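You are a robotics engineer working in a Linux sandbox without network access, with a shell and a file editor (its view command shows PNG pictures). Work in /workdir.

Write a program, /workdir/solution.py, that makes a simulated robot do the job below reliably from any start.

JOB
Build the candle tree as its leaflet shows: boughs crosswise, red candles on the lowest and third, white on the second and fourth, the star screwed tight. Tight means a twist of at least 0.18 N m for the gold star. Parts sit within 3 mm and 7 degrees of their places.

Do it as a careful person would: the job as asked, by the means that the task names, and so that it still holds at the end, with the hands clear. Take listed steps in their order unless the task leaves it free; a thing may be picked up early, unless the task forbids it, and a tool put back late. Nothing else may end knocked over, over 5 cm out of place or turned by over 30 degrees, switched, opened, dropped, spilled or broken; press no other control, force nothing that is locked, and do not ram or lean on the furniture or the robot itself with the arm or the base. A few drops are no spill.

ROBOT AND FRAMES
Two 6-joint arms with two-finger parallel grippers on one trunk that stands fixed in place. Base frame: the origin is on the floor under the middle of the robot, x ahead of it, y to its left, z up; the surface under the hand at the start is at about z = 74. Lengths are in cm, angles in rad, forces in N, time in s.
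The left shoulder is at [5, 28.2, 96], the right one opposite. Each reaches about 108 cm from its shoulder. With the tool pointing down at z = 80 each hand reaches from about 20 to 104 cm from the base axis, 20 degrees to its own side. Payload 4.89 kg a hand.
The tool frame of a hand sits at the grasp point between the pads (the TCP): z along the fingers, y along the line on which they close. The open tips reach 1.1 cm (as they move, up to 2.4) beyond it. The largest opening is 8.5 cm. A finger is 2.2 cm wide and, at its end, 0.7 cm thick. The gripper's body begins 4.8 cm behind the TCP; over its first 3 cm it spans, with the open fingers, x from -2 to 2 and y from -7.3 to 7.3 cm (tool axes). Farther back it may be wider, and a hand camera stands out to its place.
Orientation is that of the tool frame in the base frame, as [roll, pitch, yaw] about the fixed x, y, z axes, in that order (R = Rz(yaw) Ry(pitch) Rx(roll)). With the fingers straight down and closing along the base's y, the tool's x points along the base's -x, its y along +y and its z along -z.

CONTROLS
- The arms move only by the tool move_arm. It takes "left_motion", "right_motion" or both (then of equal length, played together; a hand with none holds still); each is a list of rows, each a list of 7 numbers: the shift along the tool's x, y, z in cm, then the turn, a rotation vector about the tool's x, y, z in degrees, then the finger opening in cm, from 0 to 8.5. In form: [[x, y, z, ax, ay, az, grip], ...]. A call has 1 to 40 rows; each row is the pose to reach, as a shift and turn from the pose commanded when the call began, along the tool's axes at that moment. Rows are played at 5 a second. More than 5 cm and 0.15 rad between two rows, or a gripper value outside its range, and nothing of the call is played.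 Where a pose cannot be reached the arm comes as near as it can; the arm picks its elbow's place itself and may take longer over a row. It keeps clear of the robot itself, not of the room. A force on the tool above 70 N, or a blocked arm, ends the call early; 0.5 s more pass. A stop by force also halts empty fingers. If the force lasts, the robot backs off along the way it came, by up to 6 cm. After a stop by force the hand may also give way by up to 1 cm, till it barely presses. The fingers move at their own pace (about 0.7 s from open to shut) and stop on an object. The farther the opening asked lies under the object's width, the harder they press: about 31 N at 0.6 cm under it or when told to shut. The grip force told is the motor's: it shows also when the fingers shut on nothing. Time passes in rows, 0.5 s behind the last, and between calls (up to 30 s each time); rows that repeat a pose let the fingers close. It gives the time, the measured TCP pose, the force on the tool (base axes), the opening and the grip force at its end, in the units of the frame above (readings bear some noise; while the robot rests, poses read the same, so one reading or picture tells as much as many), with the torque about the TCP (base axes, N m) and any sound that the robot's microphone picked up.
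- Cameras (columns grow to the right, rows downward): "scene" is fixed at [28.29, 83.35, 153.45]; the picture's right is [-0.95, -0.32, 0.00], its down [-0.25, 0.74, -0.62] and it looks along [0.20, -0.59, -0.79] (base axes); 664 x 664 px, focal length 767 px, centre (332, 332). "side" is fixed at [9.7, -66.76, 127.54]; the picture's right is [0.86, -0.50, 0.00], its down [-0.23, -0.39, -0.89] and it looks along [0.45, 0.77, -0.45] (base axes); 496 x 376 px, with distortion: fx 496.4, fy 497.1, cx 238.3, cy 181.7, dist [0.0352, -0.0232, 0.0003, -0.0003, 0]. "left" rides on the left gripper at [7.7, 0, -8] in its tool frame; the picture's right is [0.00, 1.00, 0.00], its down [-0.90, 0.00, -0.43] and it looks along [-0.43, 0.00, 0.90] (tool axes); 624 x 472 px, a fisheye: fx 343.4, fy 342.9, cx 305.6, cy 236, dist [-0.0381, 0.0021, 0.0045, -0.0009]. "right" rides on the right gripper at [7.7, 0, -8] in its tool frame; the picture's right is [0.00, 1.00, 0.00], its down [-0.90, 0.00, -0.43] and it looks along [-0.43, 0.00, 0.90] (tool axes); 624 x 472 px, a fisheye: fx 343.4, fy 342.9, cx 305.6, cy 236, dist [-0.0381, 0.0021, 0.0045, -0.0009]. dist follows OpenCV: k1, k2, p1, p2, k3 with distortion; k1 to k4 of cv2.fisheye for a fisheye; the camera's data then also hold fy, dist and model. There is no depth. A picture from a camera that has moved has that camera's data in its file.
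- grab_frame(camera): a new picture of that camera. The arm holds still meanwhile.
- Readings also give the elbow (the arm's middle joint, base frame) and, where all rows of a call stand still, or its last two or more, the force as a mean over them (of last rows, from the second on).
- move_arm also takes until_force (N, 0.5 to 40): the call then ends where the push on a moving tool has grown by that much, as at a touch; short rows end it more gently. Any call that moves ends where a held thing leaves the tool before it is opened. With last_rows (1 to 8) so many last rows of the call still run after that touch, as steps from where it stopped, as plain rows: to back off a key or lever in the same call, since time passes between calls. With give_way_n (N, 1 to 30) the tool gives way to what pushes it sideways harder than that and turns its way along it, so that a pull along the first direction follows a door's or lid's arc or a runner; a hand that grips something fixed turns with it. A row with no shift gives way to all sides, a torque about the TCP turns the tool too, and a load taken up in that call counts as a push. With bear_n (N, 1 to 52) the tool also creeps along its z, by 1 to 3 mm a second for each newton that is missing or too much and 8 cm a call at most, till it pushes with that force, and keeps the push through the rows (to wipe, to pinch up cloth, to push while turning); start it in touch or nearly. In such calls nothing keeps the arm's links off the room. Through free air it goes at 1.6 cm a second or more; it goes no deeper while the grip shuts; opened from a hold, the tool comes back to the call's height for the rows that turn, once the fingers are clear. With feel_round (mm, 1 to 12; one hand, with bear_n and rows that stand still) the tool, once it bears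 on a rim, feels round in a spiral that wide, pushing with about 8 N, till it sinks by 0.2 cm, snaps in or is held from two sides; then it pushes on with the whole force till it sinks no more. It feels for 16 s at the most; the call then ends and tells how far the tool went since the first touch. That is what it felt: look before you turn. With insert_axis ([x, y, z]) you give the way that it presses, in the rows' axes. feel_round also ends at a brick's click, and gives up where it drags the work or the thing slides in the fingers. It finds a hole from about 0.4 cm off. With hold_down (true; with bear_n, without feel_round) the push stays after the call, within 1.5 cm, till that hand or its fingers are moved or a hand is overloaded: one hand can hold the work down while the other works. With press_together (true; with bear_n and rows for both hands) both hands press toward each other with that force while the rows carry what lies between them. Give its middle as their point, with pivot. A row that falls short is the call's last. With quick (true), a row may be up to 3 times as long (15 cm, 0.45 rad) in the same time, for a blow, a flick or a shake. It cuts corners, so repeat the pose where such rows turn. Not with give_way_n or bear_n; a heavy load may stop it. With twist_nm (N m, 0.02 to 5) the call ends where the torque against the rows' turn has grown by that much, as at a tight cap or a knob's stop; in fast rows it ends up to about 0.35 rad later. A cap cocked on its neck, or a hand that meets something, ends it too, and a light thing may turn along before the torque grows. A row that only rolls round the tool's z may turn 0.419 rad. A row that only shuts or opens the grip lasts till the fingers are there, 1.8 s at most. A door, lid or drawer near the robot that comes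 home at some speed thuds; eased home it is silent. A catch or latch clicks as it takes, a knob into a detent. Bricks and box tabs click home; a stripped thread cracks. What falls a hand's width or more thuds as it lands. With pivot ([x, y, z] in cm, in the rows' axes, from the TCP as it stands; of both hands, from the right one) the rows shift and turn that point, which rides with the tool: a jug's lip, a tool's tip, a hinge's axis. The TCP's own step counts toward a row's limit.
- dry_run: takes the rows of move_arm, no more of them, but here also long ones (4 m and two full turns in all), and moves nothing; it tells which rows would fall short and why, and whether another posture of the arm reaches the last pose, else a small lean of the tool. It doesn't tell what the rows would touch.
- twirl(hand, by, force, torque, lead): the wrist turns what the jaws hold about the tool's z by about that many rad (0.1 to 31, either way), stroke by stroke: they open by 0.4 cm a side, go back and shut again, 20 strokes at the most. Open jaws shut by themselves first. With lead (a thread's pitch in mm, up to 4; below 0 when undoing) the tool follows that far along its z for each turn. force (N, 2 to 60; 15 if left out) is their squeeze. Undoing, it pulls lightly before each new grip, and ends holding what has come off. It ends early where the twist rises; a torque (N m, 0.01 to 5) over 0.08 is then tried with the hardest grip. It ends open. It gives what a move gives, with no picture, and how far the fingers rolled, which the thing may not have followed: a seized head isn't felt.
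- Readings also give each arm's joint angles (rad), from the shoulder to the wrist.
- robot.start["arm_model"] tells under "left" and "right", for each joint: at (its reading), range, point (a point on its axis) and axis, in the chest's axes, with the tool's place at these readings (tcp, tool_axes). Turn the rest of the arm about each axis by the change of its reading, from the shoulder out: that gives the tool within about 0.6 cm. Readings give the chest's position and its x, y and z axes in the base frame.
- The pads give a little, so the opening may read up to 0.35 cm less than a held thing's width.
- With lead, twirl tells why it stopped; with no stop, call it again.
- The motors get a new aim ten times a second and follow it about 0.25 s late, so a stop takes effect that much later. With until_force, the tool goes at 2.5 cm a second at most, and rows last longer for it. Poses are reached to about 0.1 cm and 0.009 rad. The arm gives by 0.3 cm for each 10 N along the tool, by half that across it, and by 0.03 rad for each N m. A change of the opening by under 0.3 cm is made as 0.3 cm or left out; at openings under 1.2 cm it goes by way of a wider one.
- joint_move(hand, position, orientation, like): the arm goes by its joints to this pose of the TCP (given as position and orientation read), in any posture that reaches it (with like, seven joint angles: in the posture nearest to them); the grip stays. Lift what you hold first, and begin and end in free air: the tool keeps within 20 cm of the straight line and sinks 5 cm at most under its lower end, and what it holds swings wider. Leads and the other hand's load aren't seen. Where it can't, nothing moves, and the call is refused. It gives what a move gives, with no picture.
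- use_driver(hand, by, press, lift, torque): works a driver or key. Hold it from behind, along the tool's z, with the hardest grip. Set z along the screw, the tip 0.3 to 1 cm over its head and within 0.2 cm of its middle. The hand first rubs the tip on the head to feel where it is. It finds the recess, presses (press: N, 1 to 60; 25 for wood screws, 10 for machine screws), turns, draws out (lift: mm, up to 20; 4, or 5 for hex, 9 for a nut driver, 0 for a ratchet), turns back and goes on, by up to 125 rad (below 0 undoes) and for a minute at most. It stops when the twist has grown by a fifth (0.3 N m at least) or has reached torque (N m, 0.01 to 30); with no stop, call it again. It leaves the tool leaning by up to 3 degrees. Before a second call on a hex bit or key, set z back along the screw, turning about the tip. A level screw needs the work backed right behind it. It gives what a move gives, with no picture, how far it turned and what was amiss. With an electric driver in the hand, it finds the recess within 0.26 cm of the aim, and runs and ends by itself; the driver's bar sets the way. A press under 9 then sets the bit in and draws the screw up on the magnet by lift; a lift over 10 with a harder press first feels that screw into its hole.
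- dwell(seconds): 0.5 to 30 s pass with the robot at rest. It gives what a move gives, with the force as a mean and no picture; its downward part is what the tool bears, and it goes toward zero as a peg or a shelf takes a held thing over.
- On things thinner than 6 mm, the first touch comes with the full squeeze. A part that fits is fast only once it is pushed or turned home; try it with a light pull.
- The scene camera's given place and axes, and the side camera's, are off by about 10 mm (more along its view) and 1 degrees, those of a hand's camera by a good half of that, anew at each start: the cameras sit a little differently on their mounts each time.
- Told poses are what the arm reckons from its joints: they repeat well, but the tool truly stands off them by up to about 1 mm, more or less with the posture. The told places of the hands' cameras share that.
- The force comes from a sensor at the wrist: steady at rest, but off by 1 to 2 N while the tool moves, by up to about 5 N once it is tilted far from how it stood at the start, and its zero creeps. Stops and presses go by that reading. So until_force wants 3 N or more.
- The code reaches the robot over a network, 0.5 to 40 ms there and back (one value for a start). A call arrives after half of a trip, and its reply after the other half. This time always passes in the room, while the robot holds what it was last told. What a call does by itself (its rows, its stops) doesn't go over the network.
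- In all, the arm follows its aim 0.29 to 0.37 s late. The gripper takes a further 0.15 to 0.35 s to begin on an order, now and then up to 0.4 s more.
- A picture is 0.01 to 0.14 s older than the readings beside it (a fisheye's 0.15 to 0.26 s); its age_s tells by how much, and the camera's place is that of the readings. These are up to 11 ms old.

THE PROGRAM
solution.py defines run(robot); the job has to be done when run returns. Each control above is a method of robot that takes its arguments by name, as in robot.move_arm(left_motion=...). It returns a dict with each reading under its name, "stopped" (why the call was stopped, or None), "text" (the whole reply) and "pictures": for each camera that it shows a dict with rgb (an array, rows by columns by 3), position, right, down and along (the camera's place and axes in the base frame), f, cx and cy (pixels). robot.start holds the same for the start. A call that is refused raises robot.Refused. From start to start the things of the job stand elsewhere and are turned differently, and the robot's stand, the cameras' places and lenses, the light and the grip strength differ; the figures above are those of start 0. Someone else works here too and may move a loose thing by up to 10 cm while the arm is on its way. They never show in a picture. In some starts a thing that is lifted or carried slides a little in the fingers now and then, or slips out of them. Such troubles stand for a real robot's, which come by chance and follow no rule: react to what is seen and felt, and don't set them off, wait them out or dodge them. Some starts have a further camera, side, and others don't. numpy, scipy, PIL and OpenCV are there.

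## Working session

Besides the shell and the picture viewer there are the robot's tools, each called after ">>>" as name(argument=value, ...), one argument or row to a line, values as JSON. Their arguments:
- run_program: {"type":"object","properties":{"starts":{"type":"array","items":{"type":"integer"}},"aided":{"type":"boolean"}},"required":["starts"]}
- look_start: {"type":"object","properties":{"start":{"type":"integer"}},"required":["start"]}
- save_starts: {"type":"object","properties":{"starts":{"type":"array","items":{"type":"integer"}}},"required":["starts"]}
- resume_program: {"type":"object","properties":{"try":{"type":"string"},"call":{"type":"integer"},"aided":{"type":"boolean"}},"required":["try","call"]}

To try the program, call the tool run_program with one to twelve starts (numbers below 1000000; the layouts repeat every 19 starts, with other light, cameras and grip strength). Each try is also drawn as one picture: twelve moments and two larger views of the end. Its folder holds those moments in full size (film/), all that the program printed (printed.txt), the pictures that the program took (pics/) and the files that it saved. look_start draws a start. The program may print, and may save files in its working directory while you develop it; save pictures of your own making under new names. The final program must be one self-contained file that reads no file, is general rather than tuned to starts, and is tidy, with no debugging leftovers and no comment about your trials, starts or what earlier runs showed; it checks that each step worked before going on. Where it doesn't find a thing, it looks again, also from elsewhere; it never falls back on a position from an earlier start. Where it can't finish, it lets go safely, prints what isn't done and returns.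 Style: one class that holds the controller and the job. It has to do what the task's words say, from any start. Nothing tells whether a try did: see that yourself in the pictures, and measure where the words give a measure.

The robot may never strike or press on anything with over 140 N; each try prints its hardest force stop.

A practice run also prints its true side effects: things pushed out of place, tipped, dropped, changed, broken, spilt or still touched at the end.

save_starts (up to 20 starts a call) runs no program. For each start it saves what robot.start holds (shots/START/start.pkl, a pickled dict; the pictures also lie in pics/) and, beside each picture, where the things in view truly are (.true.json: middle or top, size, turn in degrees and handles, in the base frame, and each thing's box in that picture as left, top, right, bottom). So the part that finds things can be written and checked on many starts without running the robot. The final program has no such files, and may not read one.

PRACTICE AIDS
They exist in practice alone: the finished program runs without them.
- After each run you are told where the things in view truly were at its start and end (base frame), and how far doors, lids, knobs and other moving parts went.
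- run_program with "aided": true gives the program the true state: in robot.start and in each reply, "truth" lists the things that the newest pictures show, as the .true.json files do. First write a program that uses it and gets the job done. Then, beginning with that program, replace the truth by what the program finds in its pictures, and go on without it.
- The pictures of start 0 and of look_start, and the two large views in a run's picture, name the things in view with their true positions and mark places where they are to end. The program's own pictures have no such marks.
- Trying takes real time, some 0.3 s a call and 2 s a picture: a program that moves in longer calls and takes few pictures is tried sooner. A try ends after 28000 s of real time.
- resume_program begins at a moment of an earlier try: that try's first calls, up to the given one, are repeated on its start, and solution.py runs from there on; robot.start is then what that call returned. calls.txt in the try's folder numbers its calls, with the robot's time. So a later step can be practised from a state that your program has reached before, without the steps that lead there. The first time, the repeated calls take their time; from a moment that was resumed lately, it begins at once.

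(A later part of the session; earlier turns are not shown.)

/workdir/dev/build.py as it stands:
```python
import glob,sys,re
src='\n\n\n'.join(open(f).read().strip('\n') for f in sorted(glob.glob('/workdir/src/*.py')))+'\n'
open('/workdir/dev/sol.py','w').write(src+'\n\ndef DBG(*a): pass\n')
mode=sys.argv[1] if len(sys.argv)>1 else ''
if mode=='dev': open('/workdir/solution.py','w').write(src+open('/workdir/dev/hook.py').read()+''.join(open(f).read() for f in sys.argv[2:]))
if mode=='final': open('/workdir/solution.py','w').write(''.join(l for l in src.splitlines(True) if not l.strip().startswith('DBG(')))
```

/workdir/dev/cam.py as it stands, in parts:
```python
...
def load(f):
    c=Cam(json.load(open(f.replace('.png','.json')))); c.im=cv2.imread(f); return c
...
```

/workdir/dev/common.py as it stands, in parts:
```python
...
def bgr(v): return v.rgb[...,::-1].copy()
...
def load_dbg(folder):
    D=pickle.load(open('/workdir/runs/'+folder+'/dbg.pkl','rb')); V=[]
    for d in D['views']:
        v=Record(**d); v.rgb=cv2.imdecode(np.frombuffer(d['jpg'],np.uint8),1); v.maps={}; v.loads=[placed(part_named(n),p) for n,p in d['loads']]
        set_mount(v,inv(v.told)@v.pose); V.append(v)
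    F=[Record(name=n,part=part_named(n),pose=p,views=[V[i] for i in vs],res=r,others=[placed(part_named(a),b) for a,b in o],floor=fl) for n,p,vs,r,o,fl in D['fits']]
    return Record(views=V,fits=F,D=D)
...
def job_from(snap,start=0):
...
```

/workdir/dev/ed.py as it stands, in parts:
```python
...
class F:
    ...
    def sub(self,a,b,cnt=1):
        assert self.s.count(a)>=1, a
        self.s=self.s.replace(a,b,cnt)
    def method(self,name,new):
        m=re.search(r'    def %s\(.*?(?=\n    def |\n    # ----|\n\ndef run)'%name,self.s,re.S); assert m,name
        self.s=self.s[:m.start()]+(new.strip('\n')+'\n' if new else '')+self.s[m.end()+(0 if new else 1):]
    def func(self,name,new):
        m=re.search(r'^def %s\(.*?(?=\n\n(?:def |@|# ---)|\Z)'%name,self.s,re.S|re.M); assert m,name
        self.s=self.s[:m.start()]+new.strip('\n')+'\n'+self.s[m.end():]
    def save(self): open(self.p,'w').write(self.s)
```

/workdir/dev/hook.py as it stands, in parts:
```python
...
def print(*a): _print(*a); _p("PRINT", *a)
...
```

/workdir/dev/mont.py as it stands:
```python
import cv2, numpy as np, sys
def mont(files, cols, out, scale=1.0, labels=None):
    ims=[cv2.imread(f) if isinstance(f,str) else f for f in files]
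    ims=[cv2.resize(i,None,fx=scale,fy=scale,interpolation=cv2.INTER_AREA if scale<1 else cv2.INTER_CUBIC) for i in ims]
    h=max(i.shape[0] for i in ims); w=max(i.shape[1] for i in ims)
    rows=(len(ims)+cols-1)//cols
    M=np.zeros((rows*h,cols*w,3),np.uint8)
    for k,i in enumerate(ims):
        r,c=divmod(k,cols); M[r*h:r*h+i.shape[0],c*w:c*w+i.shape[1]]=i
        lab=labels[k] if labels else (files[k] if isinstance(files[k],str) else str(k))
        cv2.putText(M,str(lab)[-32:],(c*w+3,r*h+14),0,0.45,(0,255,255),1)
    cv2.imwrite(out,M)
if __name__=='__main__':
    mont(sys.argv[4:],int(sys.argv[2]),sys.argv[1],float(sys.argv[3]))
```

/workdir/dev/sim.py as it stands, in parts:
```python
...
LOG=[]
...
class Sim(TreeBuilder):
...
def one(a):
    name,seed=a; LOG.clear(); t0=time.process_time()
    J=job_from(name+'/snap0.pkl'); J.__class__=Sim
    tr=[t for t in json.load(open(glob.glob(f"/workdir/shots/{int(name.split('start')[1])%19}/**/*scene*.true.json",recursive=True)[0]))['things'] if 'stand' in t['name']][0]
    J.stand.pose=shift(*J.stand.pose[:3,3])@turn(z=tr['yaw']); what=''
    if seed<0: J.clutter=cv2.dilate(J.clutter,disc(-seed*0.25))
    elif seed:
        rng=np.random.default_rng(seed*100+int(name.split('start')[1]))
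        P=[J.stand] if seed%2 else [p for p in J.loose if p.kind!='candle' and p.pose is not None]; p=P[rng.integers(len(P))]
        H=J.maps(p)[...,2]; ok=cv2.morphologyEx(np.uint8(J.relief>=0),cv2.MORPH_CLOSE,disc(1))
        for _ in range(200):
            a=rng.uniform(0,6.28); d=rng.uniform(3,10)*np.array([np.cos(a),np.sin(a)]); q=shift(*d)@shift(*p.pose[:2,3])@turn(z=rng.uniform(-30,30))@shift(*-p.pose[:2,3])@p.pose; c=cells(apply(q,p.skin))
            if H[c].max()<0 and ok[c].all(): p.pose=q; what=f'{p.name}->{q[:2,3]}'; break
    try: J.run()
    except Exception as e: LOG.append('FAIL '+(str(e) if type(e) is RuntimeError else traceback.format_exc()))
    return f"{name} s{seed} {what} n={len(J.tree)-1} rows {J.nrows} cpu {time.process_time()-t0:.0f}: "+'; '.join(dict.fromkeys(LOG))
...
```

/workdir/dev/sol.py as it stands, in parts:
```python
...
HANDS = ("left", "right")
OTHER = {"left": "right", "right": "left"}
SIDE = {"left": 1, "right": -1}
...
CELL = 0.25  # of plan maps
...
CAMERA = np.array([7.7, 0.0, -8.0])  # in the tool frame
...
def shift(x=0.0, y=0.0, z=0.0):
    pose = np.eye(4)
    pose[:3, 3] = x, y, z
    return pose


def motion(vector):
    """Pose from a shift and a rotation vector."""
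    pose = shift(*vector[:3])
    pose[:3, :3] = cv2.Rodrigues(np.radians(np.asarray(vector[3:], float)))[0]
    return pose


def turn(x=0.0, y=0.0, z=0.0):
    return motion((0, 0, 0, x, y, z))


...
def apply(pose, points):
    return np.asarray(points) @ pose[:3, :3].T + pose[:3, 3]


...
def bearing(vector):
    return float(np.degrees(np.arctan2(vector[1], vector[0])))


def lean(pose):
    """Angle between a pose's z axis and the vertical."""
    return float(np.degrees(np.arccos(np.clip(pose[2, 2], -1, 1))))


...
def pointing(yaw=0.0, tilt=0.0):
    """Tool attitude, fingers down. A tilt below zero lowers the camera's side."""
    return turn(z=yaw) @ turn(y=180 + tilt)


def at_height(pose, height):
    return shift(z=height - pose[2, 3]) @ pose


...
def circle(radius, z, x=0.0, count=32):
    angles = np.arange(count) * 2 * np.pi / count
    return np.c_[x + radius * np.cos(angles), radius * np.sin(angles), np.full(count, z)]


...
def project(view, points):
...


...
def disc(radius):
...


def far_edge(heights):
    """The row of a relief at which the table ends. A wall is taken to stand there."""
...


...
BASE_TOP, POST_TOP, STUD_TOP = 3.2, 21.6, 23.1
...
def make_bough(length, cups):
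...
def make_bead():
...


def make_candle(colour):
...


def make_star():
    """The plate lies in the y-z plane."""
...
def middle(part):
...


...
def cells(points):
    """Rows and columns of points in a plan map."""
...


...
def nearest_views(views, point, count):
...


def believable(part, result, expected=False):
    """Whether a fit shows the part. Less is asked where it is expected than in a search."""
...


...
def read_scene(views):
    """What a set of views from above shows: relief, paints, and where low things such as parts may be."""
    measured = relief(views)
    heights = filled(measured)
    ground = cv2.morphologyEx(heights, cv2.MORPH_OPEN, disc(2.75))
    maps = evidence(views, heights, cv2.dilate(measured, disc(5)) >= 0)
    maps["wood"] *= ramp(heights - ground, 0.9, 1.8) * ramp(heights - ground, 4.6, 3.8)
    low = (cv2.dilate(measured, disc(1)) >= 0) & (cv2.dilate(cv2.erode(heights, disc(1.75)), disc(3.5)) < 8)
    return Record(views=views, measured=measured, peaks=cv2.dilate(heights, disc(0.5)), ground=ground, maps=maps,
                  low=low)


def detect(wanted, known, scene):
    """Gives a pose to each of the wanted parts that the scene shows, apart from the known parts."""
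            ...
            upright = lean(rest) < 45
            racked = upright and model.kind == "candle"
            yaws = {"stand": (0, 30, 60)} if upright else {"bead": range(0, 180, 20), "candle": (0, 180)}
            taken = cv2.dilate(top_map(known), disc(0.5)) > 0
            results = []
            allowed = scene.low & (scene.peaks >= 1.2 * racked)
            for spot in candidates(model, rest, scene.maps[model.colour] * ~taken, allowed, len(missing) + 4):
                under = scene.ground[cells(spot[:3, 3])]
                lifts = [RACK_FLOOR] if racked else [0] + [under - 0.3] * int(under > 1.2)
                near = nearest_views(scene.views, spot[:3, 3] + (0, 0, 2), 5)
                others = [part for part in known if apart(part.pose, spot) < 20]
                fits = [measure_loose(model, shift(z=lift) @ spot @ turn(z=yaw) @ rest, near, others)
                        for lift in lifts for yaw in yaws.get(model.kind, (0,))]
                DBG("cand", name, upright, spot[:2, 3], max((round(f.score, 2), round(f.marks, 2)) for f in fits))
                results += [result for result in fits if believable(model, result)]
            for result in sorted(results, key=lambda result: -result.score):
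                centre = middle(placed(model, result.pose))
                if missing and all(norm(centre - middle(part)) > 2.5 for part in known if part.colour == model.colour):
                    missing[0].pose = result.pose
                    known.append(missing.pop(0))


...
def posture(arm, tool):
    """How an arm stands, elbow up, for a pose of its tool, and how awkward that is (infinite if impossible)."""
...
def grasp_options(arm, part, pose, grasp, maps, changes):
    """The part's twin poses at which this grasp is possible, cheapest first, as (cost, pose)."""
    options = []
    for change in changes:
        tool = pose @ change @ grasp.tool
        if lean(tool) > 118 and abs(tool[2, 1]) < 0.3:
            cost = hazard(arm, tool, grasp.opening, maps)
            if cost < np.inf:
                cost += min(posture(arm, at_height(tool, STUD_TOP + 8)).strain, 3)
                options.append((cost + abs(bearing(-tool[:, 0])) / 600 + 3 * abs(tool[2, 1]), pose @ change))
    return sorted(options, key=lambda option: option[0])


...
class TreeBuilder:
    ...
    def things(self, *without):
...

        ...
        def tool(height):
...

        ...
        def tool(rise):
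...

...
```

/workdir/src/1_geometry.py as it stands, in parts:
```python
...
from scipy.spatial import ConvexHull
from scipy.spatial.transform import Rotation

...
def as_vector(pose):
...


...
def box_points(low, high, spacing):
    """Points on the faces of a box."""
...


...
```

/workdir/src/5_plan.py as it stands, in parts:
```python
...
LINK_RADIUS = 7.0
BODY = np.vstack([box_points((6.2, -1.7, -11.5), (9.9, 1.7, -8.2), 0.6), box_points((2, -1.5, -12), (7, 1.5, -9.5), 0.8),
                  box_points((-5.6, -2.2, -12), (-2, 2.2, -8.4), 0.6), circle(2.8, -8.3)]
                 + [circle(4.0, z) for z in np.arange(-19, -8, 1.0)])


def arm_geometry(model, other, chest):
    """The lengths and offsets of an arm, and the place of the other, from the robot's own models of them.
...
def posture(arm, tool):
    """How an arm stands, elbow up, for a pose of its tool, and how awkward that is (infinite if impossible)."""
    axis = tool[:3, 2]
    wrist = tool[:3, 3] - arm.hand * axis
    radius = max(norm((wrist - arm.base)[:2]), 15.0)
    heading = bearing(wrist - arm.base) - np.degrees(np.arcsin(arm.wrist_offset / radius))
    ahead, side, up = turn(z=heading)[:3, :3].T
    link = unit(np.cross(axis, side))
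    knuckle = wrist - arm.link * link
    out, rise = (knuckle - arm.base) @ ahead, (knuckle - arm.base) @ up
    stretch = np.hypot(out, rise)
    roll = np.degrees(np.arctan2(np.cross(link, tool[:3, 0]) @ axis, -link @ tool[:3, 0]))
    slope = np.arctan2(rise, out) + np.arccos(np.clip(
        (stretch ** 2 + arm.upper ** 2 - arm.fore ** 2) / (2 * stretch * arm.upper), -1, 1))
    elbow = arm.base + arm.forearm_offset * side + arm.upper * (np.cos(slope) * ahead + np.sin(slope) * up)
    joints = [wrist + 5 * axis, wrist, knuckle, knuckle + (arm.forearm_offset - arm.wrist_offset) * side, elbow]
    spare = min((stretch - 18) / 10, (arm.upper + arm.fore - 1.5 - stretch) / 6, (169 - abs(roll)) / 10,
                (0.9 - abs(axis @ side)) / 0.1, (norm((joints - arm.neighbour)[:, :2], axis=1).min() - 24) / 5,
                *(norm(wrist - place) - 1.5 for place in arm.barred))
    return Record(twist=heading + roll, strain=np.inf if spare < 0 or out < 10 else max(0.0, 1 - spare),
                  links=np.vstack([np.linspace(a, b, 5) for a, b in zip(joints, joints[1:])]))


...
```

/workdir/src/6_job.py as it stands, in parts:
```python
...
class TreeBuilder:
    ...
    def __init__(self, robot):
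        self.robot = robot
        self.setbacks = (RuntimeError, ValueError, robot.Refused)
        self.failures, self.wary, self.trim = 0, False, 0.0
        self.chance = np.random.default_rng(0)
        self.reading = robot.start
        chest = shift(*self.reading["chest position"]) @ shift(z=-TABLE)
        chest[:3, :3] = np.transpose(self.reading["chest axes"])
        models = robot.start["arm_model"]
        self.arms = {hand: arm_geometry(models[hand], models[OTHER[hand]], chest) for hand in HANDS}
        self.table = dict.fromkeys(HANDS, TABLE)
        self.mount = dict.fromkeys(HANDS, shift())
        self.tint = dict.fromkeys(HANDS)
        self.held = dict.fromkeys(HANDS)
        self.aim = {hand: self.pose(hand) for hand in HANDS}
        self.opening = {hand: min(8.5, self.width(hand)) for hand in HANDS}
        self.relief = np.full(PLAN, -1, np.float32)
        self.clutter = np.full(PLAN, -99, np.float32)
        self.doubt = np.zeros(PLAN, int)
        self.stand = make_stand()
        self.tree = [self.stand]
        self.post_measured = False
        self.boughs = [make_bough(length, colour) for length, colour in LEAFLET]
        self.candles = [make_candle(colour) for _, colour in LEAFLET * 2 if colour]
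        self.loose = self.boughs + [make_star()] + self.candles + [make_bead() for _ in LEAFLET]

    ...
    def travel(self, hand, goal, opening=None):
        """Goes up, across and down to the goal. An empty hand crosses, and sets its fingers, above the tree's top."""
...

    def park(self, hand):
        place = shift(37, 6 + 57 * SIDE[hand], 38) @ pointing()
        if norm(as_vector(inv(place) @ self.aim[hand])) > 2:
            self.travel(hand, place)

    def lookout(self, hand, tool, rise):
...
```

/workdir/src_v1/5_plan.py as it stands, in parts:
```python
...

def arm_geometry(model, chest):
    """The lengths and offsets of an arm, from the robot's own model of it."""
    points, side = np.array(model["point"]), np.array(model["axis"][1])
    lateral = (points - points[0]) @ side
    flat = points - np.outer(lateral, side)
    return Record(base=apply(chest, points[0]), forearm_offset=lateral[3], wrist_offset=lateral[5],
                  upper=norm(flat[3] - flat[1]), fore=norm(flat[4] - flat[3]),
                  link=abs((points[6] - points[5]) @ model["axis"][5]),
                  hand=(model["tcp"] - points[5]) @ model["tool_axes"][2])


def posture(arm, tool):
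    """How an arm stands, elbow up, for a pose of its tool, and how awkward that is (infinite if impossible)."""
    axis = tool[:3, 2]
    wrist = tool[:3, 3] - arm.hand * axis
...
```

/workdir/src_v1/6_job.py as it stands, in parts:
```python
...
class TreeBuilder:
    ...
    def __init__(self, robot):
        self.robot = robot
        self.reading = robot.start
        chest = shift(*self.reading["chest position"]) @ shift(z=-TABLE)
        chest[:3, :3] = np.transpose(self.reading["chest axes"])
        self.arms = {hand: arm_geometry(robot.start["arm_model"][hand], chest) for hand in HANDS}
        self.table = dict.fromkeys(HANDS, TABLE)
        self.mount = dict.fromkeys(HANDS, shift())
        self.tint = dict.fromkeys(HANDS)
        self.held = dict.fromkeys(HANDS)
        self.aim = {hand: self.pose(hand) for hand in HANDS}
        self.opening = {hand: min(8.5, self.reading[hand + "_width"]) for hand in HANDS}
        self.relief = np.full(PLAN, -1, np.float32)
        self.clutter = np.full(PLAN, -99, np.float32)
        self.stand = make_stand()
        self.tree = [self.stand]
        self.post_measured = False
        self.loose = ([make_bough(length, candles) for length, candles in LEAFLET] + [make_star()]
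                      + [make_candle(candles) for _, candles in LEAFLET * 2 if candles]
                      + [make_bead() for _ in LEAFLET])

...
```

View /tmp/a.png

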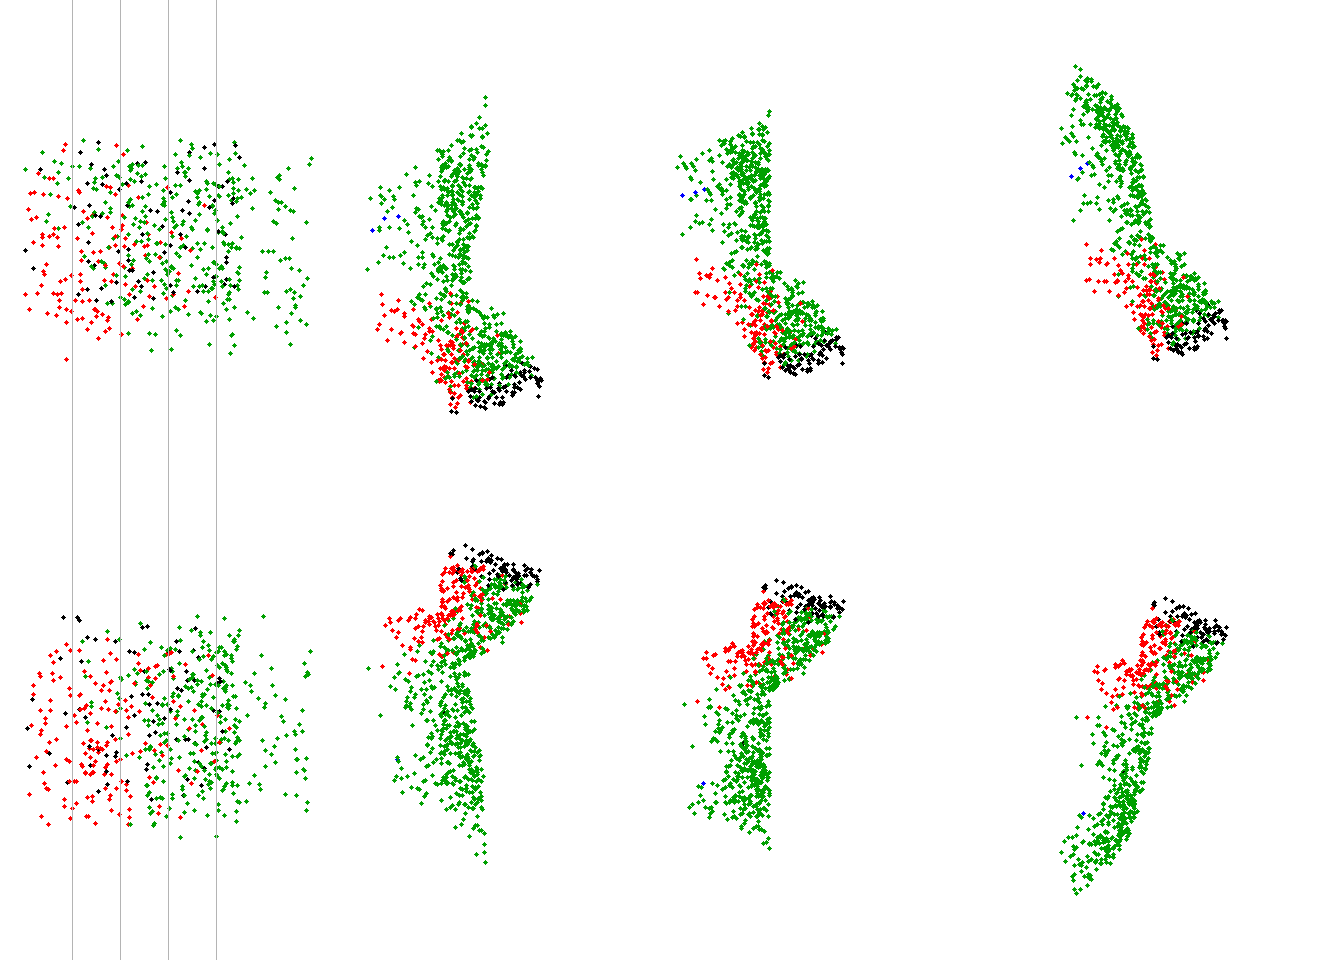

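```bash
cd /workdir/dev && cat > t1.py <<'EOF'
from common import *
from scipy.spatial.distance import cdist
from scipy.optimize import minimize
D,A=pickle.load(open('/tmp/D.pkl','rb'))
S=pickle.load(open('../shots/10/start.pkl','rb')); m=S['arm_model']['left']; print(np.round(m['point'],1),np.round(m['axis'],2))
D=[d for d in D if d[2]=='ok' or 'other arm' in d[2]]
def upper(h,park,off):
    arm=A[h]; t=shift(*park)@pointing(); L=posture(Record(**{**vars(arm),'neighbour':np.array([-100,0,0.])}),t).links
    w=t[:3,3]-arm.hand*t[:3,2]; hd=bearing(w-arm.base)-np.degrees(np.arcsin(arm.wrist_offset/norm((w-arm.base)[:2]))); side=turn(z=hd)[:3,1]*np.sign(arm.wrist_offset)
    return np.linspace(arm.base+off*side,L[-1]+(off-0.7)*side,12)
y=np.array([d[2]=='ok' for d in D])
for off in (10,12,13.8,16,18):
    U={h:upper(OTHER[h],(37,6+57*SIDE[OTHER[h]],38),off) for h in HANDS}
    for name,f in (('links',lambda d:cdist(d[3],U[d[0]]).min()),('xy',lambda d:cdist(d[3][:,:2],U[d[0]][:1,:2]).min()),('links+cam',lambda d:min(cdist(d[3],U[d[0]]).min(),3+cdist(apply(d[1],[CAMERA,(0,5,-6),(0,-5,-6)]),U[d[0]]).min()))):
        x=np.array([f(d) for d in D]); print(off,name,'bad top',np.sort(x[~y])[::-1][[0,1,2,4,8,16]],'ok low',np.sort(x[y])[[0,1,2,4,8,16,32,64]])
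EOF
python t1.py
```

```text
[[ 6.  42.   0. ]
 [ 8.7 28.5  0. ]
 [ 8.7 28.5  0. ]
 [ 5.2 41.1 42.5]
 [42.2 48.5 31.5]
 [44.6 36.1 31.5]
 [54.4 38.  21.5]] [[ 0.    0.   -1.  ]
 [-0.2   0.98  0.  ]
 [ 0.    0.    0.  ]
 [-0.2   0.98  0.  ]
 [ 0.2  -0.98  0.  ]
 [ 0.98  0.2   0.  ]
 [-0.    0.    1.  ]]
10 links bad top [24.8  24.52 23.92 23.2  22.29 21.1 ] ok low [13.11 13.33 13.41 13.48 14.18 14.81 15.93 16.79]
10 xy bad top [24.11 23.29 22.8  22.19 21.08 19.85] ok low [ 7.35  7.52  8.87  9.1   9.88 11.46 12.8  14.71]
10 links+cam bad top [20.23 19.44 18.78 17.94 17.45 16.61] ok low [12.78 12.97 13.11 13.41 13.54 14.56 15.23 16.31]
12 links bad top [23.39 22.99 22.13 21.39 20.69 19.6 ] ok low [11.63 11.64 11.71 11.79 12.29 13.09 14.22 14.94]
12 xy bad top [22.9  21.35 21.29 20.3  19.1  18.16] ok low [ 5.53  5.62  7.06  7.24  8.07  9.5  10.98 12.88]
12 links+cam bad top [18.4  17.81 17.73 16.87 15.98 15.05] ok low [11.14 11.61 11.63 11.71 11.94 12.81 13.87 14.65]
13.8 links bad top [22.34 21.39 20.55 20.18 19.25 18.16] ok low [10.08 10.12 10.2  10.36 10.7  11.56 12.55 13.3 ]
13.8 xy bad top [21.92 20.48 19.62 18.61 17.34 16.41] ok low [ 3.74  3.98  5.56  5.72  6.47  7.76  9.31 11.19]
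13.8 links+cam bad top [16.81 16.78 16.58 16.21 14.43 13.64] ok low [ 9.57 10.04 10.08 10.2  10.54 11.05 12.27 13.16]
16 links bad top [21.18 19.48 19.23 18.45 17.4  16.42] ok low [ 8.11  8.31  8.41  8.62  8.89  9.77 10.56 11.25]
16 xy bad top [20.86 19.68 17.52 16.57 15.74 14.54] ok low [1.61 2.32 3.7  3.92 4.5  5.68 7.37 9.16]
16 links+cam bad top [16.49 15.62 15.24 14.86 13.44 12.05] ok low [ 7.89  8.11  8.31  8.41  8.72  9.2  10.4  11.13]
18 links bad top [20.29 18.46 17.83 17.52 16.23 14.98] ok low [6.14 6.48 6.66 6.93 7.35 8.14 8.82 9.46]
18 xy bad top [20.06 19.14 15.63 14.76 13.96 12.99] ok low [0.29 0.53 1.9  2.51 2.79 3.89 5.65 7.39]
18 links+cam bad top [16.66 15.81 15.35 13.62 12.64 11.27] ok low [6.14 6.48 6.66 6.85 7.15 7.89 8.69 9.33]
```

```bash
cd /workdir/dev && cat >> t1.py <<'EOF'
print('----')
U={h:upper(OTHER[h],(37,6+57*SIDE[OTHER[h]],38),13.8) for h in HANDS}
HP=[CAMERA+(1,0,-2),(0,5,-6),(0,-5,-6),(0,0,0)]
X=np.array([(cdist(d[3],U[d[0]]).min(),cdist(apply(d[1],HP),U[d[0]]).min()) for d in D])
im=np.full((700,700,3),255,np.uint8)
for k in range(0,28,2): cv2.line(im,(k*25,0),(k*25,700),(220,)*3); cv2.line(im,(0,700-k*25),(700,700-k*25),(220,)*3); cv2.putText(im,str(k),(k*25,695),0,.4,0); cv2.putText(im,str(k),(0,700-k*25),0,.4,0)
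for x,o in zip(X,y): cv2.circle(im,(int(x[0]*25),int(700-x[1]*25)),2,(0,160,0) if o else (0,0,255),-1)
free=Record(**{**vars(A['right']),'neighbour':np.array([-100,0,0.])})
for v in ([27.5,27.03,9.7,15.05,18.88,-76.13],[27.45,26.91,8.88,14.78,18.93,-75.94],[31.34,27.43,16.3,0,0,42.84],[29.36,27.14,12.69,0,0,42]):
    t=motion(v)@pointing(); x=cdist(posture(free,t).links,U['right']).min(),cdist(apply(t,HP),U['right']).min(); print(x); cv2.circle(im,(int(x[0]*25),int(700-x[1]*25)),6,(255,0,0),2)
cv2.imwrite('/tmp/a.png',im)
EOF
python t1.py | sed -n '/----/,$p'
```

```text
----
(np.float64(18.050068205914393), np.float64(9.70565883320569))
(np.float64(18.21280130486723), np.float64(9.713620856687537))
(np.float64(15.971630433923895), np.float64(11.045818600308223))
(np.float64(14.42292872358624), np.float64(9.853492763282803))
```

View /tmp/a.png

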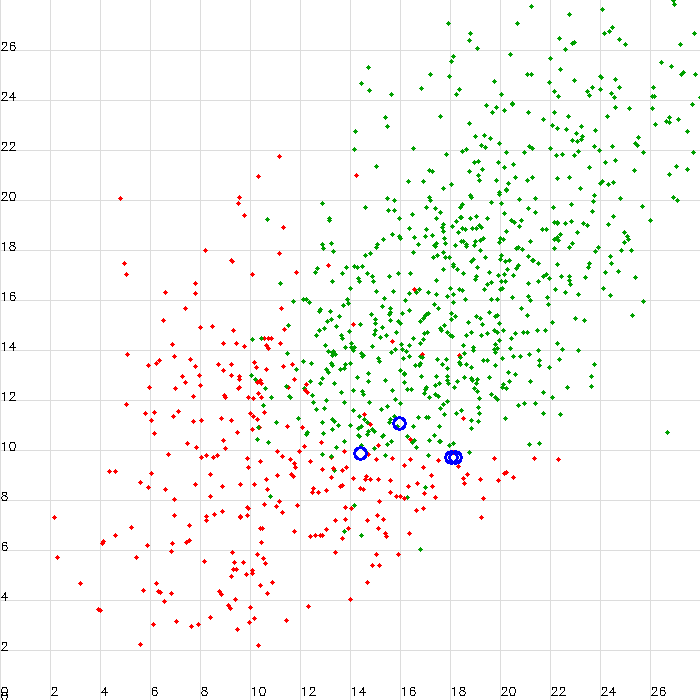

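```bash
cd /workdir/dev && cat > e.py <<'EOF'
from ed import F
f=F('1_geometry.py')
f.sub('from scipy.spatial.transform','from scipy.spatial.distance import cdist\nfrom scipy.spatial.transform')
f.save()
f=F('5_plan.py')
f.sub('''BODY = np.vstack([box_points((6.2, -1.7, -11.5), (9.9, 1.7, -8.2), 0.6), box_points((2, -1.5, -12), (7, 1.5, -9.5), 0.8),
                  box_points((-5.6, -2.2, -12), (-2, 2.2, -8.4), 0.6), circle(2.8, -8.3)]
                 + [circle(4.0, z) for z in np.arange(-19, -8, 1.0)])
''','''BODY = np.vstack([box_points((6.2, -1.7, -11.5), (9.9, 1.7, -8.2), 0.6),
                  box_points((2, -1.5, -12), (7, 1.5, -9.5), 0.8), box_points((-5.6, -2.2, -12), (-2, 2.2, -8.4), 0.6),
                  circle(2.8, -8.3), *(circle(4.0, z) for z in np.arange(-19, -8, 1.0))])
EXTREMES = np.array([CAMERA + (1, 0, -2), (0, 5, -6), (0, -5, -6), (0, 0, 0)])  # of the hand
PARKED = {hand: shift(37, 6 + 57 * SIDE[hand], 38) @ pointing() for hand in HANDS}
''')
f.func('arm_geometry','''
def arm_geometry(model, chest):
    """The lengths and offsets of an arm, from the robot's own model of it.

    `neighbour` is to hold the other, parked arm; `barred` collects places of the wrist that proved out of reach."""
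    points, side = np.array(model["point"]), np.array(model["axis"][1])
    lateral = (points - points[0]) @ side
    flat = points - np.outer(lateral, side)
    return Record(base=apply(chest, points[0]), neighbour=np.full((1, 3), 1e3), barred=[],
                  upper_offset=lateral[1], forearm_offset=lateral[3], wrist_offset=lateral[5],
                  upper=norm(flat[3] - flat[1]), fore=norm(flat[4] - flat[3]),
                  link=abs((points[6] - points[5]) @ model["axis"][5]),
                  hand=(model["tcp"] - points[5]) @ model["tool_axes"][2])
''')
f.sub('''    joints = [wrist + 5 * axis, wrist, knuckle, knuckle + (arm.forearm_offset - arm.wrist_offset) * side, elbow]
''','''    joints = [wrist + 5 * axis, wrist, knuckle, knuckle + (arm.forearm_offset - arm.wrist_offset) * side, elbow]
    links = np.linspace(joints[:-1], joints[1:], 5).reshape(-1, 3)
    berth = min(cdist(links, arm.neighbour).min() - 13, cdist(apply(tool, EXTREMES), arm.neighbour).min() - 11)
''')
f.sub('''(norm((joints - arm.neighbour)[:, :2], axis=1).min() - 24) / 5,
                *(norm''','''berth / 3, *(norm''')
f.sub('''max(0.0, 1 - spare),
                  links=np.vstack([np.linspace(a, b, 5) for a, b in zip(joints, joints[1:])]))''','''max(0.0, 1 - spare), links=links,
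                  upper_arm=np.array([arm.base, elbow - arm.forearm_offset * side]) + arm.upper_offset * side)''')
f.save()
f=F('6_job.py')
f.sub('''        models = robot.start["arm_model"]
        self.arms = {hand: arm_geometry(models[hand], models[OTHER[hand]], chest) for hand in HANDS}
''','''        self.arms = {hand: arm_geometry(robot.start["arm_model"][hand], chest) for hand in HANDS}
        for hand, arm in self.arms.items():
            self.arms[OTHER[hand]].neighbour = np.linspace(*posture(arm, PARKED[hand]).upper_arm, 12)
''')
f.method('park','''
    def park(self, hand):
        if norm(as_vector(inv(PARKED[hand]) @ self.aim[hand])) > 2:
            self.travel(hand, PARKED[hand])
''')
f.save()
EOF
python e.py; time OMP_NUM_THREADS=1 timeout 570 python sim.py "[0]" $(cat ALL) 023_start29 | cut -c1-250
```

```text
011_start0 s0  n=19 rows 2716 cpu 27: aside star [ 53. -20.]
012_start1 s0  n=19 rows 3034 cpu 26: aside bead [38. -8.]; aside star [74. -8.]
015_start2 s0  n=19 rows 2915 cpu 25: aside 14 cm bough [65. 46.]; aside bead [38. -2.]; OUT left 18 cm bough [48. 39.  6.] ['take_hold', 'descend']; OUT left 18 cm bough [48. 39.  5.] ['take_hold', 'descend']; OUT left 18 cm bough [48. 39.  6.] ['fe
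015_start3 s0  n=19 rows 2735 cpu 20: aside 18 cm bough [41. 34.]
017_start4 s0  n=19 rows 2833 cpu 28: aside 18 cm bough [50. 46.]; aside stand [54.81 20.35]
016_start5 s0  n=19 rows 2909 cpu 24: aside 10 cm bough [59. 49.]
019_start6 s0  n=19 rows 2967 cpu 27: aside 10 cm bough [29. 40.]; aside 18 cm bough [56. 49.]
019_start7 s0  n=19 rows 2783 cpu 27: aside bead [32. -5.]
019_start8 s0  n=19 rows 2915 cpu 21: aside 18 cm bough [65. 52.]
016_start9 s0  n=19 rows 2593 cpu 21: 
019_start10 s0  n=19 rows 3161 cpu 26: aside 26 cm bough [ 71. -11.]; aside bead [56. 16.]; aside 18 cm bough [44. 52.]; aside 18 cm bough [56. 52.]
017_start11 s0  n=19 rows 2783 cpu 30: aside stand [61.56 13.39]
019_start12 s0  n=19 rows 2890 cpu 25: aside 14 cm bough [77. 43.]; aside 14 cm bough [65. 43.]
019_start13 s0  n=19 rows 2746 cpu 25: 
023_start33 s0  n=19 rows 2807 cpu 26: aside 10 cm bough [41. 46.]
017_start15 s0  n=19 rows 3049 cpu 20: aside 18 cm bough [56. 55.]
017_start16 s0  n=19 rows 2980 cpu 27: aside 18 cm bough [77. 40.]; aside bead [ 44. -11.]; aside 14 cm bough [35. -8.]
023_start17 s0  n=19 rows 2785 cpu 31: aside stand [54.67  8.11]; aside bead [35. -2.]
023_start37 s0  n=19 rows 2829 cpu 30: aside bead [ 47. -11.]; aside bead [53. 31.]
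023_start29 s0  n=19 rows 3130 cpu 27: aside 26 cm bough [ 71. -11.]; aside bead [56. 13.]; aside 18 cm bough [44. 52.]; aside 18 cm bough [56. 52.]
real	4m29.366s
user	8m30.619s
sys	0m2.115s
```

```bash
cd /workdir/dev && cat > t1.py <<'EOF'
import sim
from sim import *
fr=Sim.first_reachable
def first(s,plans):
    p=fr(s,plans)
    if p:
        st=[round(max(posture(s.arms[p.hand],shift(z=z)@t).strain for z in (0,3,6,10)),2) for t in p.tools]
        if max(st)>0.5 and hasattr(p,'part'): sim.LOG.append(f"\n   #{len(s.tree)-1} {p.part.name} {p.hand} {p.cost:.1f} {np.array(st)} {as_vector(p.tools[int(np.argmax(st))]@inv(pointing())).round()}")
    return p
Sim.first_reachable=first
with mp.Pool(2) as p:
    for r in p.imap(one,[(n,0) for n in sys.argv[1:]]): print(r,flush=True)
EOF
OMP_NUM_THREADS=1 python t1.py 019_start10 016_start5 015_start2 012_start1
```

```text
019_start10 s0  n=19 rows 3161 cpu 26: aside 26 cm bough [ 71. -11.]; aside bead [56. 16.]; 
   #4 22 cm bough left 1.8 [0.63 0.  ] [ 38.  67.   3.   0. -21.   2.]; aside 18 cm bough [44. 52.]; aside 18 cm bough [56. 52.]; 
   #8 18 cm bough left 3.6 [0.   0.91] [ 32.  27.  13.  -0. -10.  -2.]
016_start5 s0  n=19 rows 2909 cpu 24: aside 10 cm bough [59. 49.]; 
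   #8 18 cm bough left 2.9 [0.96 0.  ] [  44.   44.    3.  -31.   -2. -168.]
015_start2 s0  n=19 rows 2915 cpu 25: 
   #0 26 cm bough left 3.4 [0.87 0.  ] [  50.   48.    3.  -31.   -2. -168.]; aside 14 cm bough [65. 46.]; aside bead [38. -2.]; 
   #8 18 cm bough left 2.1 [inf  0.] [ 48.  39.   3.  -1. -30.  -3.]; OUT left 18 cm bough [48. 39.  6.] ['take_hold', 'descend']; OUT left 18 cm bough [48. 39.  5.] ['take_hold', 'descend']; OUT left 18 cm bough [48. 39.  6.] ['fetch', 'pick']
012_start1 s0  n=19 rows 3034 cpu 27: aside bead [38. -8.]; aside star [74. -8.]
```

```bash
cd /workdir && for s in 29 12 3 5; do echo == $s; grep -v "    fit\|    mv\|    look" runs/024_start$s/log.txt | awk '/inject drop (bead|red|white)/{p=1} /^ADDED/{p=0} p' | grep "PRINT\|^plan\|^locate\|cand .*\(True\|False\)\|^closed\|^pass\|^aside\|\] [6-9][0-9] " | cut -c1-110 | sed 's/(array//; s/np.float64//g' | awk '!/cand .*\(0\.[0-4]/' | head -45; done
```

```text
== 29
PRINT inject drop red candle
PRINT Trying again: the red candle slipped out of the fingers.
    cand red candle True [51.25  2.  ] (0.9, 0.0)
    cand red candle True [64.75 24.5 ] (0.54, 0.0)
    cand red candle True [65.5  10.75] (0.53, 0.0)
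    cand red candle True [63.25 22.75] (0.52, 0.0)
     star [29.43 12.38  1.16] 95 None
plan red candle 288 ('left', 0.43, [array([55.86,  1.59,  6.  , -0.  ,  0.  , 30.29]), array([50.1 , 26.62,  8
locate red candle 0.87 0.00 0.90
locate red candle 0.93 0.00 0.72
closed red candle ([ 0.08,  0.11, -0.05]), 73.0, 1) [ 0.6 -0.7  0.6] 21.20
planted [0. 0. 0.] [-0.04  0.01  0.23 -0.43  0.07  0.12] [0, 0, 0, 0]
PRINT inject drop bead
PRINT Trying again: the bead slipped out of the fingers.
    cand bead False [55.   16.75] (0.7, 0.0)
    cand bead False [65.25 48.25] (0.5, 0.51)
     bead [54.41 16.67  1.91] 91 ([-0.19,  0.07,  0.41]), -154.0, 90)
plan bead 28 ('left', 1.1, [array([ 54.79,  15.13,   3.06,  40.22,  36.62, -53.84]), array([ 38.39,  25.97,  1
locate bead 0.52 0.00 0.48
locate bead 0.53 0.00 0.51
closed bead ([-0.19,  0.16,  0.11]), -155.0, 90) [ 2.9 -2.6  3.7] 20.40
PRINT inject drop white candle
PRINT Trying again: the white candle slipped out of the fingers.
    cand white candle True [49.5  -2.25] (0.69, 0.0)
     star [29.43 12.37  1.2 ] 96 None
plan white candle 72 ('left', 0.67, [array([49.51, -2.17,  6.  , -0.  , -0.  ,  0.02]), array([38.98, 32.44, 2
locate white candle 0.55 0.00 0.75
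locate white candle 0.58 0.00 0.62
closed white candle ([ 0.08,  0.03, -0.07]), 81.0, 1) [ 1.3 -0.8  0.5] 21.00
planted [0. 0. 0.] [ 0.03 -0.07  0.76 -0.11 -4.59  0.01] [0, 0, 0, 6]
planted [0.1 0.  0. ] [ 0.    0.02  0.16 -0.07 -0.28  2.1 ] [0, 0, 0, 0]
== 12
PRINT inject drop bead
PRINT Trying again: the bead slipped out of the fingers.
    cand bead True [63.   -1.25] (0.8, 0.99)
     star [ 38.39 -16.5    1.09] 98 None
plan bead 88 ('right', 1.66, [array([ 61.74,  -1.53,   2.83,  -0.25, -38.  ,  -0.72]), array([ 50.46,  13.72, 
locate bead 0.81 1.00 0.81
locate bead 0.73 1.00 0.64
closed bead ([ 0.02, -0.05, -0.05]), 16.0, 0) [ 0.7 -0.4  1.1] 19.70
PRINT inject drop white candle
PRINT Trying again: the white candle slipped out of the fingers.
    cand white candle True [ 61.5  -21.75] (0.82, 0.0)
    cand white candle True [69.  25.5] (0.77, 0.0)
     star [ 38.39 -16.5    1.09] 98 None
plan white candle 216 ('right', 0.26, [array([ 61.42, -21.88,   6.58,  -0.82,  -0.52, -44.85]), array([59.55, 
locate white candle 0.70 0.00 0.80
locate white candle 0.85 0.00 0.93
closed white candle ([-0.01,  0.06,  0.11]), 72.0, 1) [-0.3  0.6 -0.5] 19.70
planted [0. 0. 0.] [-0.01  0.    0.15  0.25 -0.11 -0.04] [0, 0, 0, 0]
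PRINT inject drop red candle
PRINT Trying again: the red candle slipped out of the fingers.
    cand red candle True [ 57.5  -13.75] (0.86, 0.0)
     star [ 38.39 -16.47   1.15] 98 None
plan red candle 72 ('right', 0.87, [array([ 57.55, -13.69,   6.  ,  -0.  ,  -0.  ,  74.72]), array([47.72,  7.
locate red candle 1.00 0.00 1.00
locate red candle 0.98 0.00 0.98
closed red candle ([-0.  ,  0.11, -0.02]), 76.0, 0) [ 0.6  0.1 -0.7] 20.10
planted [0. 0. 0.] [-0.01  0.    0.14  0.03 -0.24  0.25] [0, 0, 0, 0]
== 3
PRINT inject drop bead
PRINT Trying again: the bead slipped out of the fingers.
    cand bead True [69.5  -5.25] (0.56, 0.87)
     star [ 42.06 -16.32   1.06] 99 None
plan bead 54 ('right', 2.31, [array([ 43.89, -26.06,   2.83,  -9.84, -37.13, -28.57]), array([ 50.57,  12.13, 
locate bead 0.75 1.00 0.76
locate bead 0.73 1.00 0.76
closed bead None [-2.2 -2.1  0.1] 32.00
PRINT inject drop red candle
PRINT Trying again: the red candle slipped out of the fingers.
    cand red candle True [ 62.   -15.75] (0.95, 0.0)
     star [ 42.16 -16.25   1.26] 99 None
plan red candle 144 ('right', 0.45, [array([ 61.96, -15.89,   6.83,   0.04,   0.29,   0.09]), array([46.41,  7
locate red candle 0.94 0.00 0.96
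locate red candle 1.00 0.00 0.99
closed red candle None [-0.1  0.6  0.6] 31.20
planted [0. 0. 0.] [ 0.01 -0.03  0.2  -0.    0.08  0.28] []
PRINT inject drop white candle
PRINT Trying again: the white candle slipped out of the fingers.
    cand white candle True [ 57.   -19.25] (0.57, 0.0)
     star [ 42.14 -16.23   1.2 ] 99 None
plan white candle 144 ('right', 0.42, [array([ 58.55, -14.54,   6.  ,  -0.  ,   0.  ,   0.12]), array([ 47.26,
locate white candle 0.72 0.00 0.83
locate white candle 0.74 0.00 0.75
closed white candle None [0.2 0.  0.8] 31.60
planted [0. 0. 0.] [0.04 0.02 0.25 0.73 0.4  0.75] []
== 5
PRINT inject drop red candle
PRINT Trying again: the red candle slipped out of the fingers.
    cand red candle True [ 48.  -10.5] (1.0, 0.0)
    cand red candle True [58.5 14. ] (0.51, 0.0)
    cand red candle True [60.5  2. ] (0.59, 0.0)
     star [33.97 -9.27  1.19] 97 None
plan red candle 288 ('right', 0.06, [array([ 48.05, -10.48,   6.85,  -0.61,  -0.33,  44.81]), array([51.57, 15
locate red candle 1.00 0.00 1.00
locate red candle 0.99 0.00 0.99
closed red candle ([ 0.08,  0.03, -0.01]), 78.0, 0) [-0.1  0.1  0.2] 22.60
planted [0. 0. 0.] [-0.04 -0.01  0.11 -0.07  0.73  0.16] [0, 0, 0, 0]
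PRINT inject drop bead
PRINT Trying again: the bead slipped out of the fingers.
    cand bead True [39.   8.5] (0.85, 1.0)
     star [33.82 -9.24  1.17] 97 None
plan bead 96 ('left', 0.86, [array([ 37.64,   8.06,   2.83,   4.62, -37.81,  13.42]), array([ 45.66,  24.02,  
locate bead 0.82 1.00 0.81
locate bead 0.77 1.00 0.74
closed bead ([-0.07, -0.03, -0.05]), -119.0, 180) [-0.3  0.4 -0.5] 23.20
PRINT inject drop white candle
PRINT Trying again: the white candle slipped out of the fingers.
    cand white candle True [ 52.5  -11.75] (0.87, 0.0)
     star [33.97 -9.25  1.16] 96 None
plan white candle 288 ('right', 0.27, [array([ 52.59, -11.8 ,   6.64,  -0.86,  -0.21,   0.04]), array([ 37.36,
locate white candle 0.73 0.00 0.85
locate white candle 0.75 0.00 0.72
closed white candle ([0.16, 0.01, 0.09]), 80.0, 1) [ 0.  -0.1  0.3] 22.60
planted [0. 0. 0.] [-0.03 -0.    0.18  0.15  0.1  -0.22] [0, 0, 0, 0]
```

```bash
cd /workdir/dev && cat > e.py <<'EOF'
from ed import F
f=F('4_fit.py')
f.sub('''    low = (cv2.dilate(measured, disc(1)) >= 0) & (cv2.dilate(cv2.erode(heights, disc(1.75)), disc(3.5)) < 8)
''','''    from_tall = CELL * ndimage.distance_transform_edt(cv2.erode(heights, disc(1.75)) < 8)
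    low = (cv2.dilate(measured, disc(1)) >= 0) & (from_tall > np.where(cv2.dilate(ground, disc(1.5)) > 2.75, 8, 3.5))
''')
f.sub("[0] + [under - 0.3] * int(under > 1.2)","[0] + [under - 0.3] * int(1.2 < under < 4)")
f.sub("results += [result for result in fits if believable(model, result)]","""results += [result for result in fits
                            if believable(model, result) and apply(result.pose, model.skin)[:, 2].min() < max(lifts) + 1.6]""")
f.save()
f=F('5_plan.py')
f.sub("cost += min(posture(arm, at_height(tool, STUD_TOP + 8)).strain, 3)","cost += min(max(posture(arm, at_height(tool, z)).strain for z in (tool[2, 3] + 4, STUD_TOP + 8)), 3)")
f.save()
EOF
python e.py; cat > phantom.py <<'EOF'
from common import *
import sol,multiprocessing as mp
cv2.setNumThreads(1)
def one(a):
    V=load_dbg(a).views[:23]; J=job_from(a+'/snap0.pkl'); known=J.things()
    scene=read_scene(V); wall=far_edge(scene.measured); scene.low[wall-6:]=False
    edge=CELL*ndimage.distance_transform_edt(scene.low); m=min((edge[cells(middle(p))],p.name) for p in known)
    extra=[make_bead(),make_candle('red'),make_candle('white'),make_star(),make_bough(10,None)]
    C=[]; sol.DBG=lambda t,*x: C.append(x) if t=='cand' else 0
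    detect(extra,known,scene)
    return a,round(m[0],1),m[1],[(p.name,middle(p).round(1).tolist(),round(lean(p.pose)),max(c[3] for c in C if c[0]==p.name)) for p in extra if p.pose is not None]
with mp.Pool(2) as p:
    for r in p.imap(one,sys.argv[1:]): print(*[str(x).replace('np.float64','') for x in r],flush=True)
EOF
time OMP_NUM_THREADS=1 timeout 575 python phantom.py $(cat ALL)
```

```text
011_start0 3.8 red candle []
012_start1 5.0 red candle [('bead', [46.6, -30.9, 6.4], 85, ((0.62), (0.6))), ('white candle', [69.8, -56.7, 3.2], 0, ((0.61), (0.0)))]
015_start2 5.7 red candle [('bead', [45.3, -35.9, 3.5], 87, ((0.56), (0.8)))]
015_start3 3.6 red candle [('bead', [42.2, -49.5, 6.3], 87, ((0.64), (0.81))), ('white candle', [56.3, -45.1, 1.5], 88, ((0.69), (0.0)))]
017_start4 3.5 14 cm bough [('white candle', [69.5, -51.3, 2.6], 0, ((0.6), (0.0)))]
016_start5 3.8 red candle []
019_start6 3.4 red candle [('bead', [32.2, -40.2, 5.4], 89, ((0.58), (0.73))), ('white candle', [48.7, -41.5, 3.3], 0, ((0.55), (0.0)))]
019_start7 3.6 red candle []
019_start8 5.5 bead [('bead', [35.1, -53.6, -0.2], 94, ((0.6), (0.71))), ('white candle', [52.1, -42.7, 1.3], 89, ((0.67), (0.0)))]
016_start9 7.2 bead [('bead', [47.7, -45.6, 5.1], 90, ((0.61), (0.68)))]
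019_start10 4.8 bead [('white candle', [39.5, 70.3, -0.3], 91, ((0.58), (0.0)))]
017_start11 4.5 bead [('white candle', [63.6, -40.9, 4.6], 12, ((0.6), (0.0)))]
019_start12 3.5 14 cm bough []
019_start13 5.9 22 cm bough [('white candle', [56.4, -43.9, 0.8], 87, ((0.64), (0.0)))]
023_start33 4.1 bead []
017_start15 6.6 22 cm bough [('white candle', [39.5, 70.3, -0.2], 91, ((0.68), (0.0)))]
017_start16 3.8 18 cm bough [('white candle', [61.1, -56.2, 1.3], 88, ((0.61), (0.0)))]
023_start17 4.9 22 cm bough [('white candle', [55.6, -42.5, 3.2], 0, ((0.55), (0.0)))]
023_start37 5.3 red candle [('bead', [62.7, -10.3, 1.6], 92, ((0.61), (0.0))), ('white candle', [56.6, -44.0, 0.6], 89, ((0.65), (0.0)))]
real	3m14.908s
user	5m58.857s
sys	0m1.728s
```

```bash
cd /workdir/dev && cat > t1.py <<'EOF'
from common import *
L=[('012_start1',[46.6,-30.9,6.4]),('012_start1',[69.8,-56.7,3.2]),('015_start3',[56.3,-45.1,1.5]),('017_start4',[69.5,-51.3,2.6]),('019_start6',[48.7,-41.5,3.3]),('019_start8',[35.1,-53.6,-0.2]),('019_start8',[52.1,-42.7,1.3]),('017_start11',[63.6,-40.9,4.6]),('017_start15',[39.5,70.3,-0.2]),('017_start16',[61.1,-56.2,1.3]),('023_start37',[62.7,-10.3,1.6]),('023_start37',[56.6,-44,0.6])]
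R=[]
for a,p in L:
    v=nearest_views(load_dbg(a).views[:23],np.array(p),1)[0]; c=project(v,[p])[0]
    im=cv2.warpAffine(bgr(v),np.array([[2,0,130-2*c[0]],[0,2,130-2*c[1]]]),(260,260),flags=cv2.INTER_CUBIC); cv2.circle(im,(130,130),3,(255,0,255),-1); R.append(im)
mont(R,4,'/tmp/a.png',labels=[a for a,_ in L])
EOF
python t1.py; cd ../runs; for d in 017_* 019_* 023_* 024_*; do echo $d $(awk '/^stock/{exit} /cand white candle True/' $d/log.txt | sed 's/np.float64//g; s/.*(\([0-9.]*\), .*/\1/' | sort -rn | head -6) '|' $(awk '/^stock/{exit} /cand bead True/' $d/log.txt | sed 's/np.float64//g; s/.*(\([0-9.]*\), \(.*\))/\1,\2/' | sort -rn | sed -n '4,7p'); done
```

```text
017_start11 0.93 0.9 0.86 0.75 0.54 0.46 | 0.81,1.0 0.78,1.0 0.48,0.42 0.27,0.24
017_start15 0.86 0.82 0.8 0.79 0.54 0.2 | 0.79,1.0 0.73,1.0 0.57,0.57 0.35,0.48
017_start16 0.85 0.83 0.79 0.76 0.28 0.19 | 0.84,1.0 0.79,1.0 0.43,0.45 0.2,0.27
017_start4 0.89 0.84 0.83 0.81 0.48 0.02 | 0.78,1.0 0.77,1.0 0.3,0.27 0.27,0.15
019_start10 0.82 0.8 0.73 0.71 0.54 0.35 | 0.78,1.0 0.76,1.0 0.42,0.37 0.41,0.53
019_start12 0.88 0.85 0.8 0.77 0.47 0.4 | 0.8,1.0 0.76,1.0 0.52,0.57 0.49,0.71
019_start13 0.85 0.81 0.77 0.75 0.43 0.4 | 0.82,1.0 0.79,0.94 0.37,0.31 0.33,0.46
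019_start6 0.86 0.77 0.77 0.76 0.52 0.49 | 0.73,1.0 0.71,1.0 0.5,0.51 0.38,0.51
019_start7 0.85 0.83 0.8 0.76 0.28 0.23 | 0.79,1.0 0.75,0.99 0.46,0.47 0.45,0.51
019_start8 0.83 0.82 0.75 0.75 0.38 0.29 | 0.81,1.0 0.8,1.0 0.54,0.66 0.51,0.59
023_start17 0.8 0.8 0.8 0.8 0.58 0.43 | 0.78,1.0 0.77,1.0 0.53,0.79 0.46,0.52
023_start19 0.9 0.88 0.87 0.82 0.44 0.35 | 0.82,1.0 0.82,0.98 0.43,0.5 0.38,0.48
023_start20 0.92 0.89 0.79 0.74 0.52 0.34 | 0.79,1.0 0.76,0.99 0.47,0.59 0.47,0.5
023_start22 0.88 0.87 0.84 0.83 0.46 0.37 | 0.79,1.0 0.75,1.0 0.44,0.67 0.32,0.31
023_start29 0.88 0.81 0.8 0.75 0.34 0.3 | 0.76,1.0 0.73,0.98 0.62,0.41 0.54,0.54
023_start30 0.94 0.88 0.87 0.85 0.45 0.4 | 0.79,0.98 0.76,0.99 0.52,0.73 0.32,0.18
023_start33 0.95 0.89 0.85 0.82 0.48 0.39 | 0.82,1.0 0.8,0.99 0.45,0.79 0.31,0.33
023_start37 0.87 0.86 0.85 0.79 0.37 0.35 | 0.79,1.0 0.78,1.0 0.6,0.69 0.4,0.45
024_start12 0.86 0.82 0.76 0.74 0.53 0.35 | 0.8,0.99 0.76,1.0 0.53,0.69 0.52,0.76
024_start29 0.87 0.81 0.8 0.77 0.38 0.36 | 0.75,0.99 0.74,0.99 0.59,0.75 0.31,0.35
024_start3 0.88 0.85 0.84 0.8 0.47 0.46 | 0.82,1.0 0.74,1.0 0.56,0.59 0.37,0.3
024_start5 0.83 0.81 0.8 0.79 0.4 0.34 | 0.82,0.98 0.78,1.0 0.5,0.63 0.41,0.44
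```

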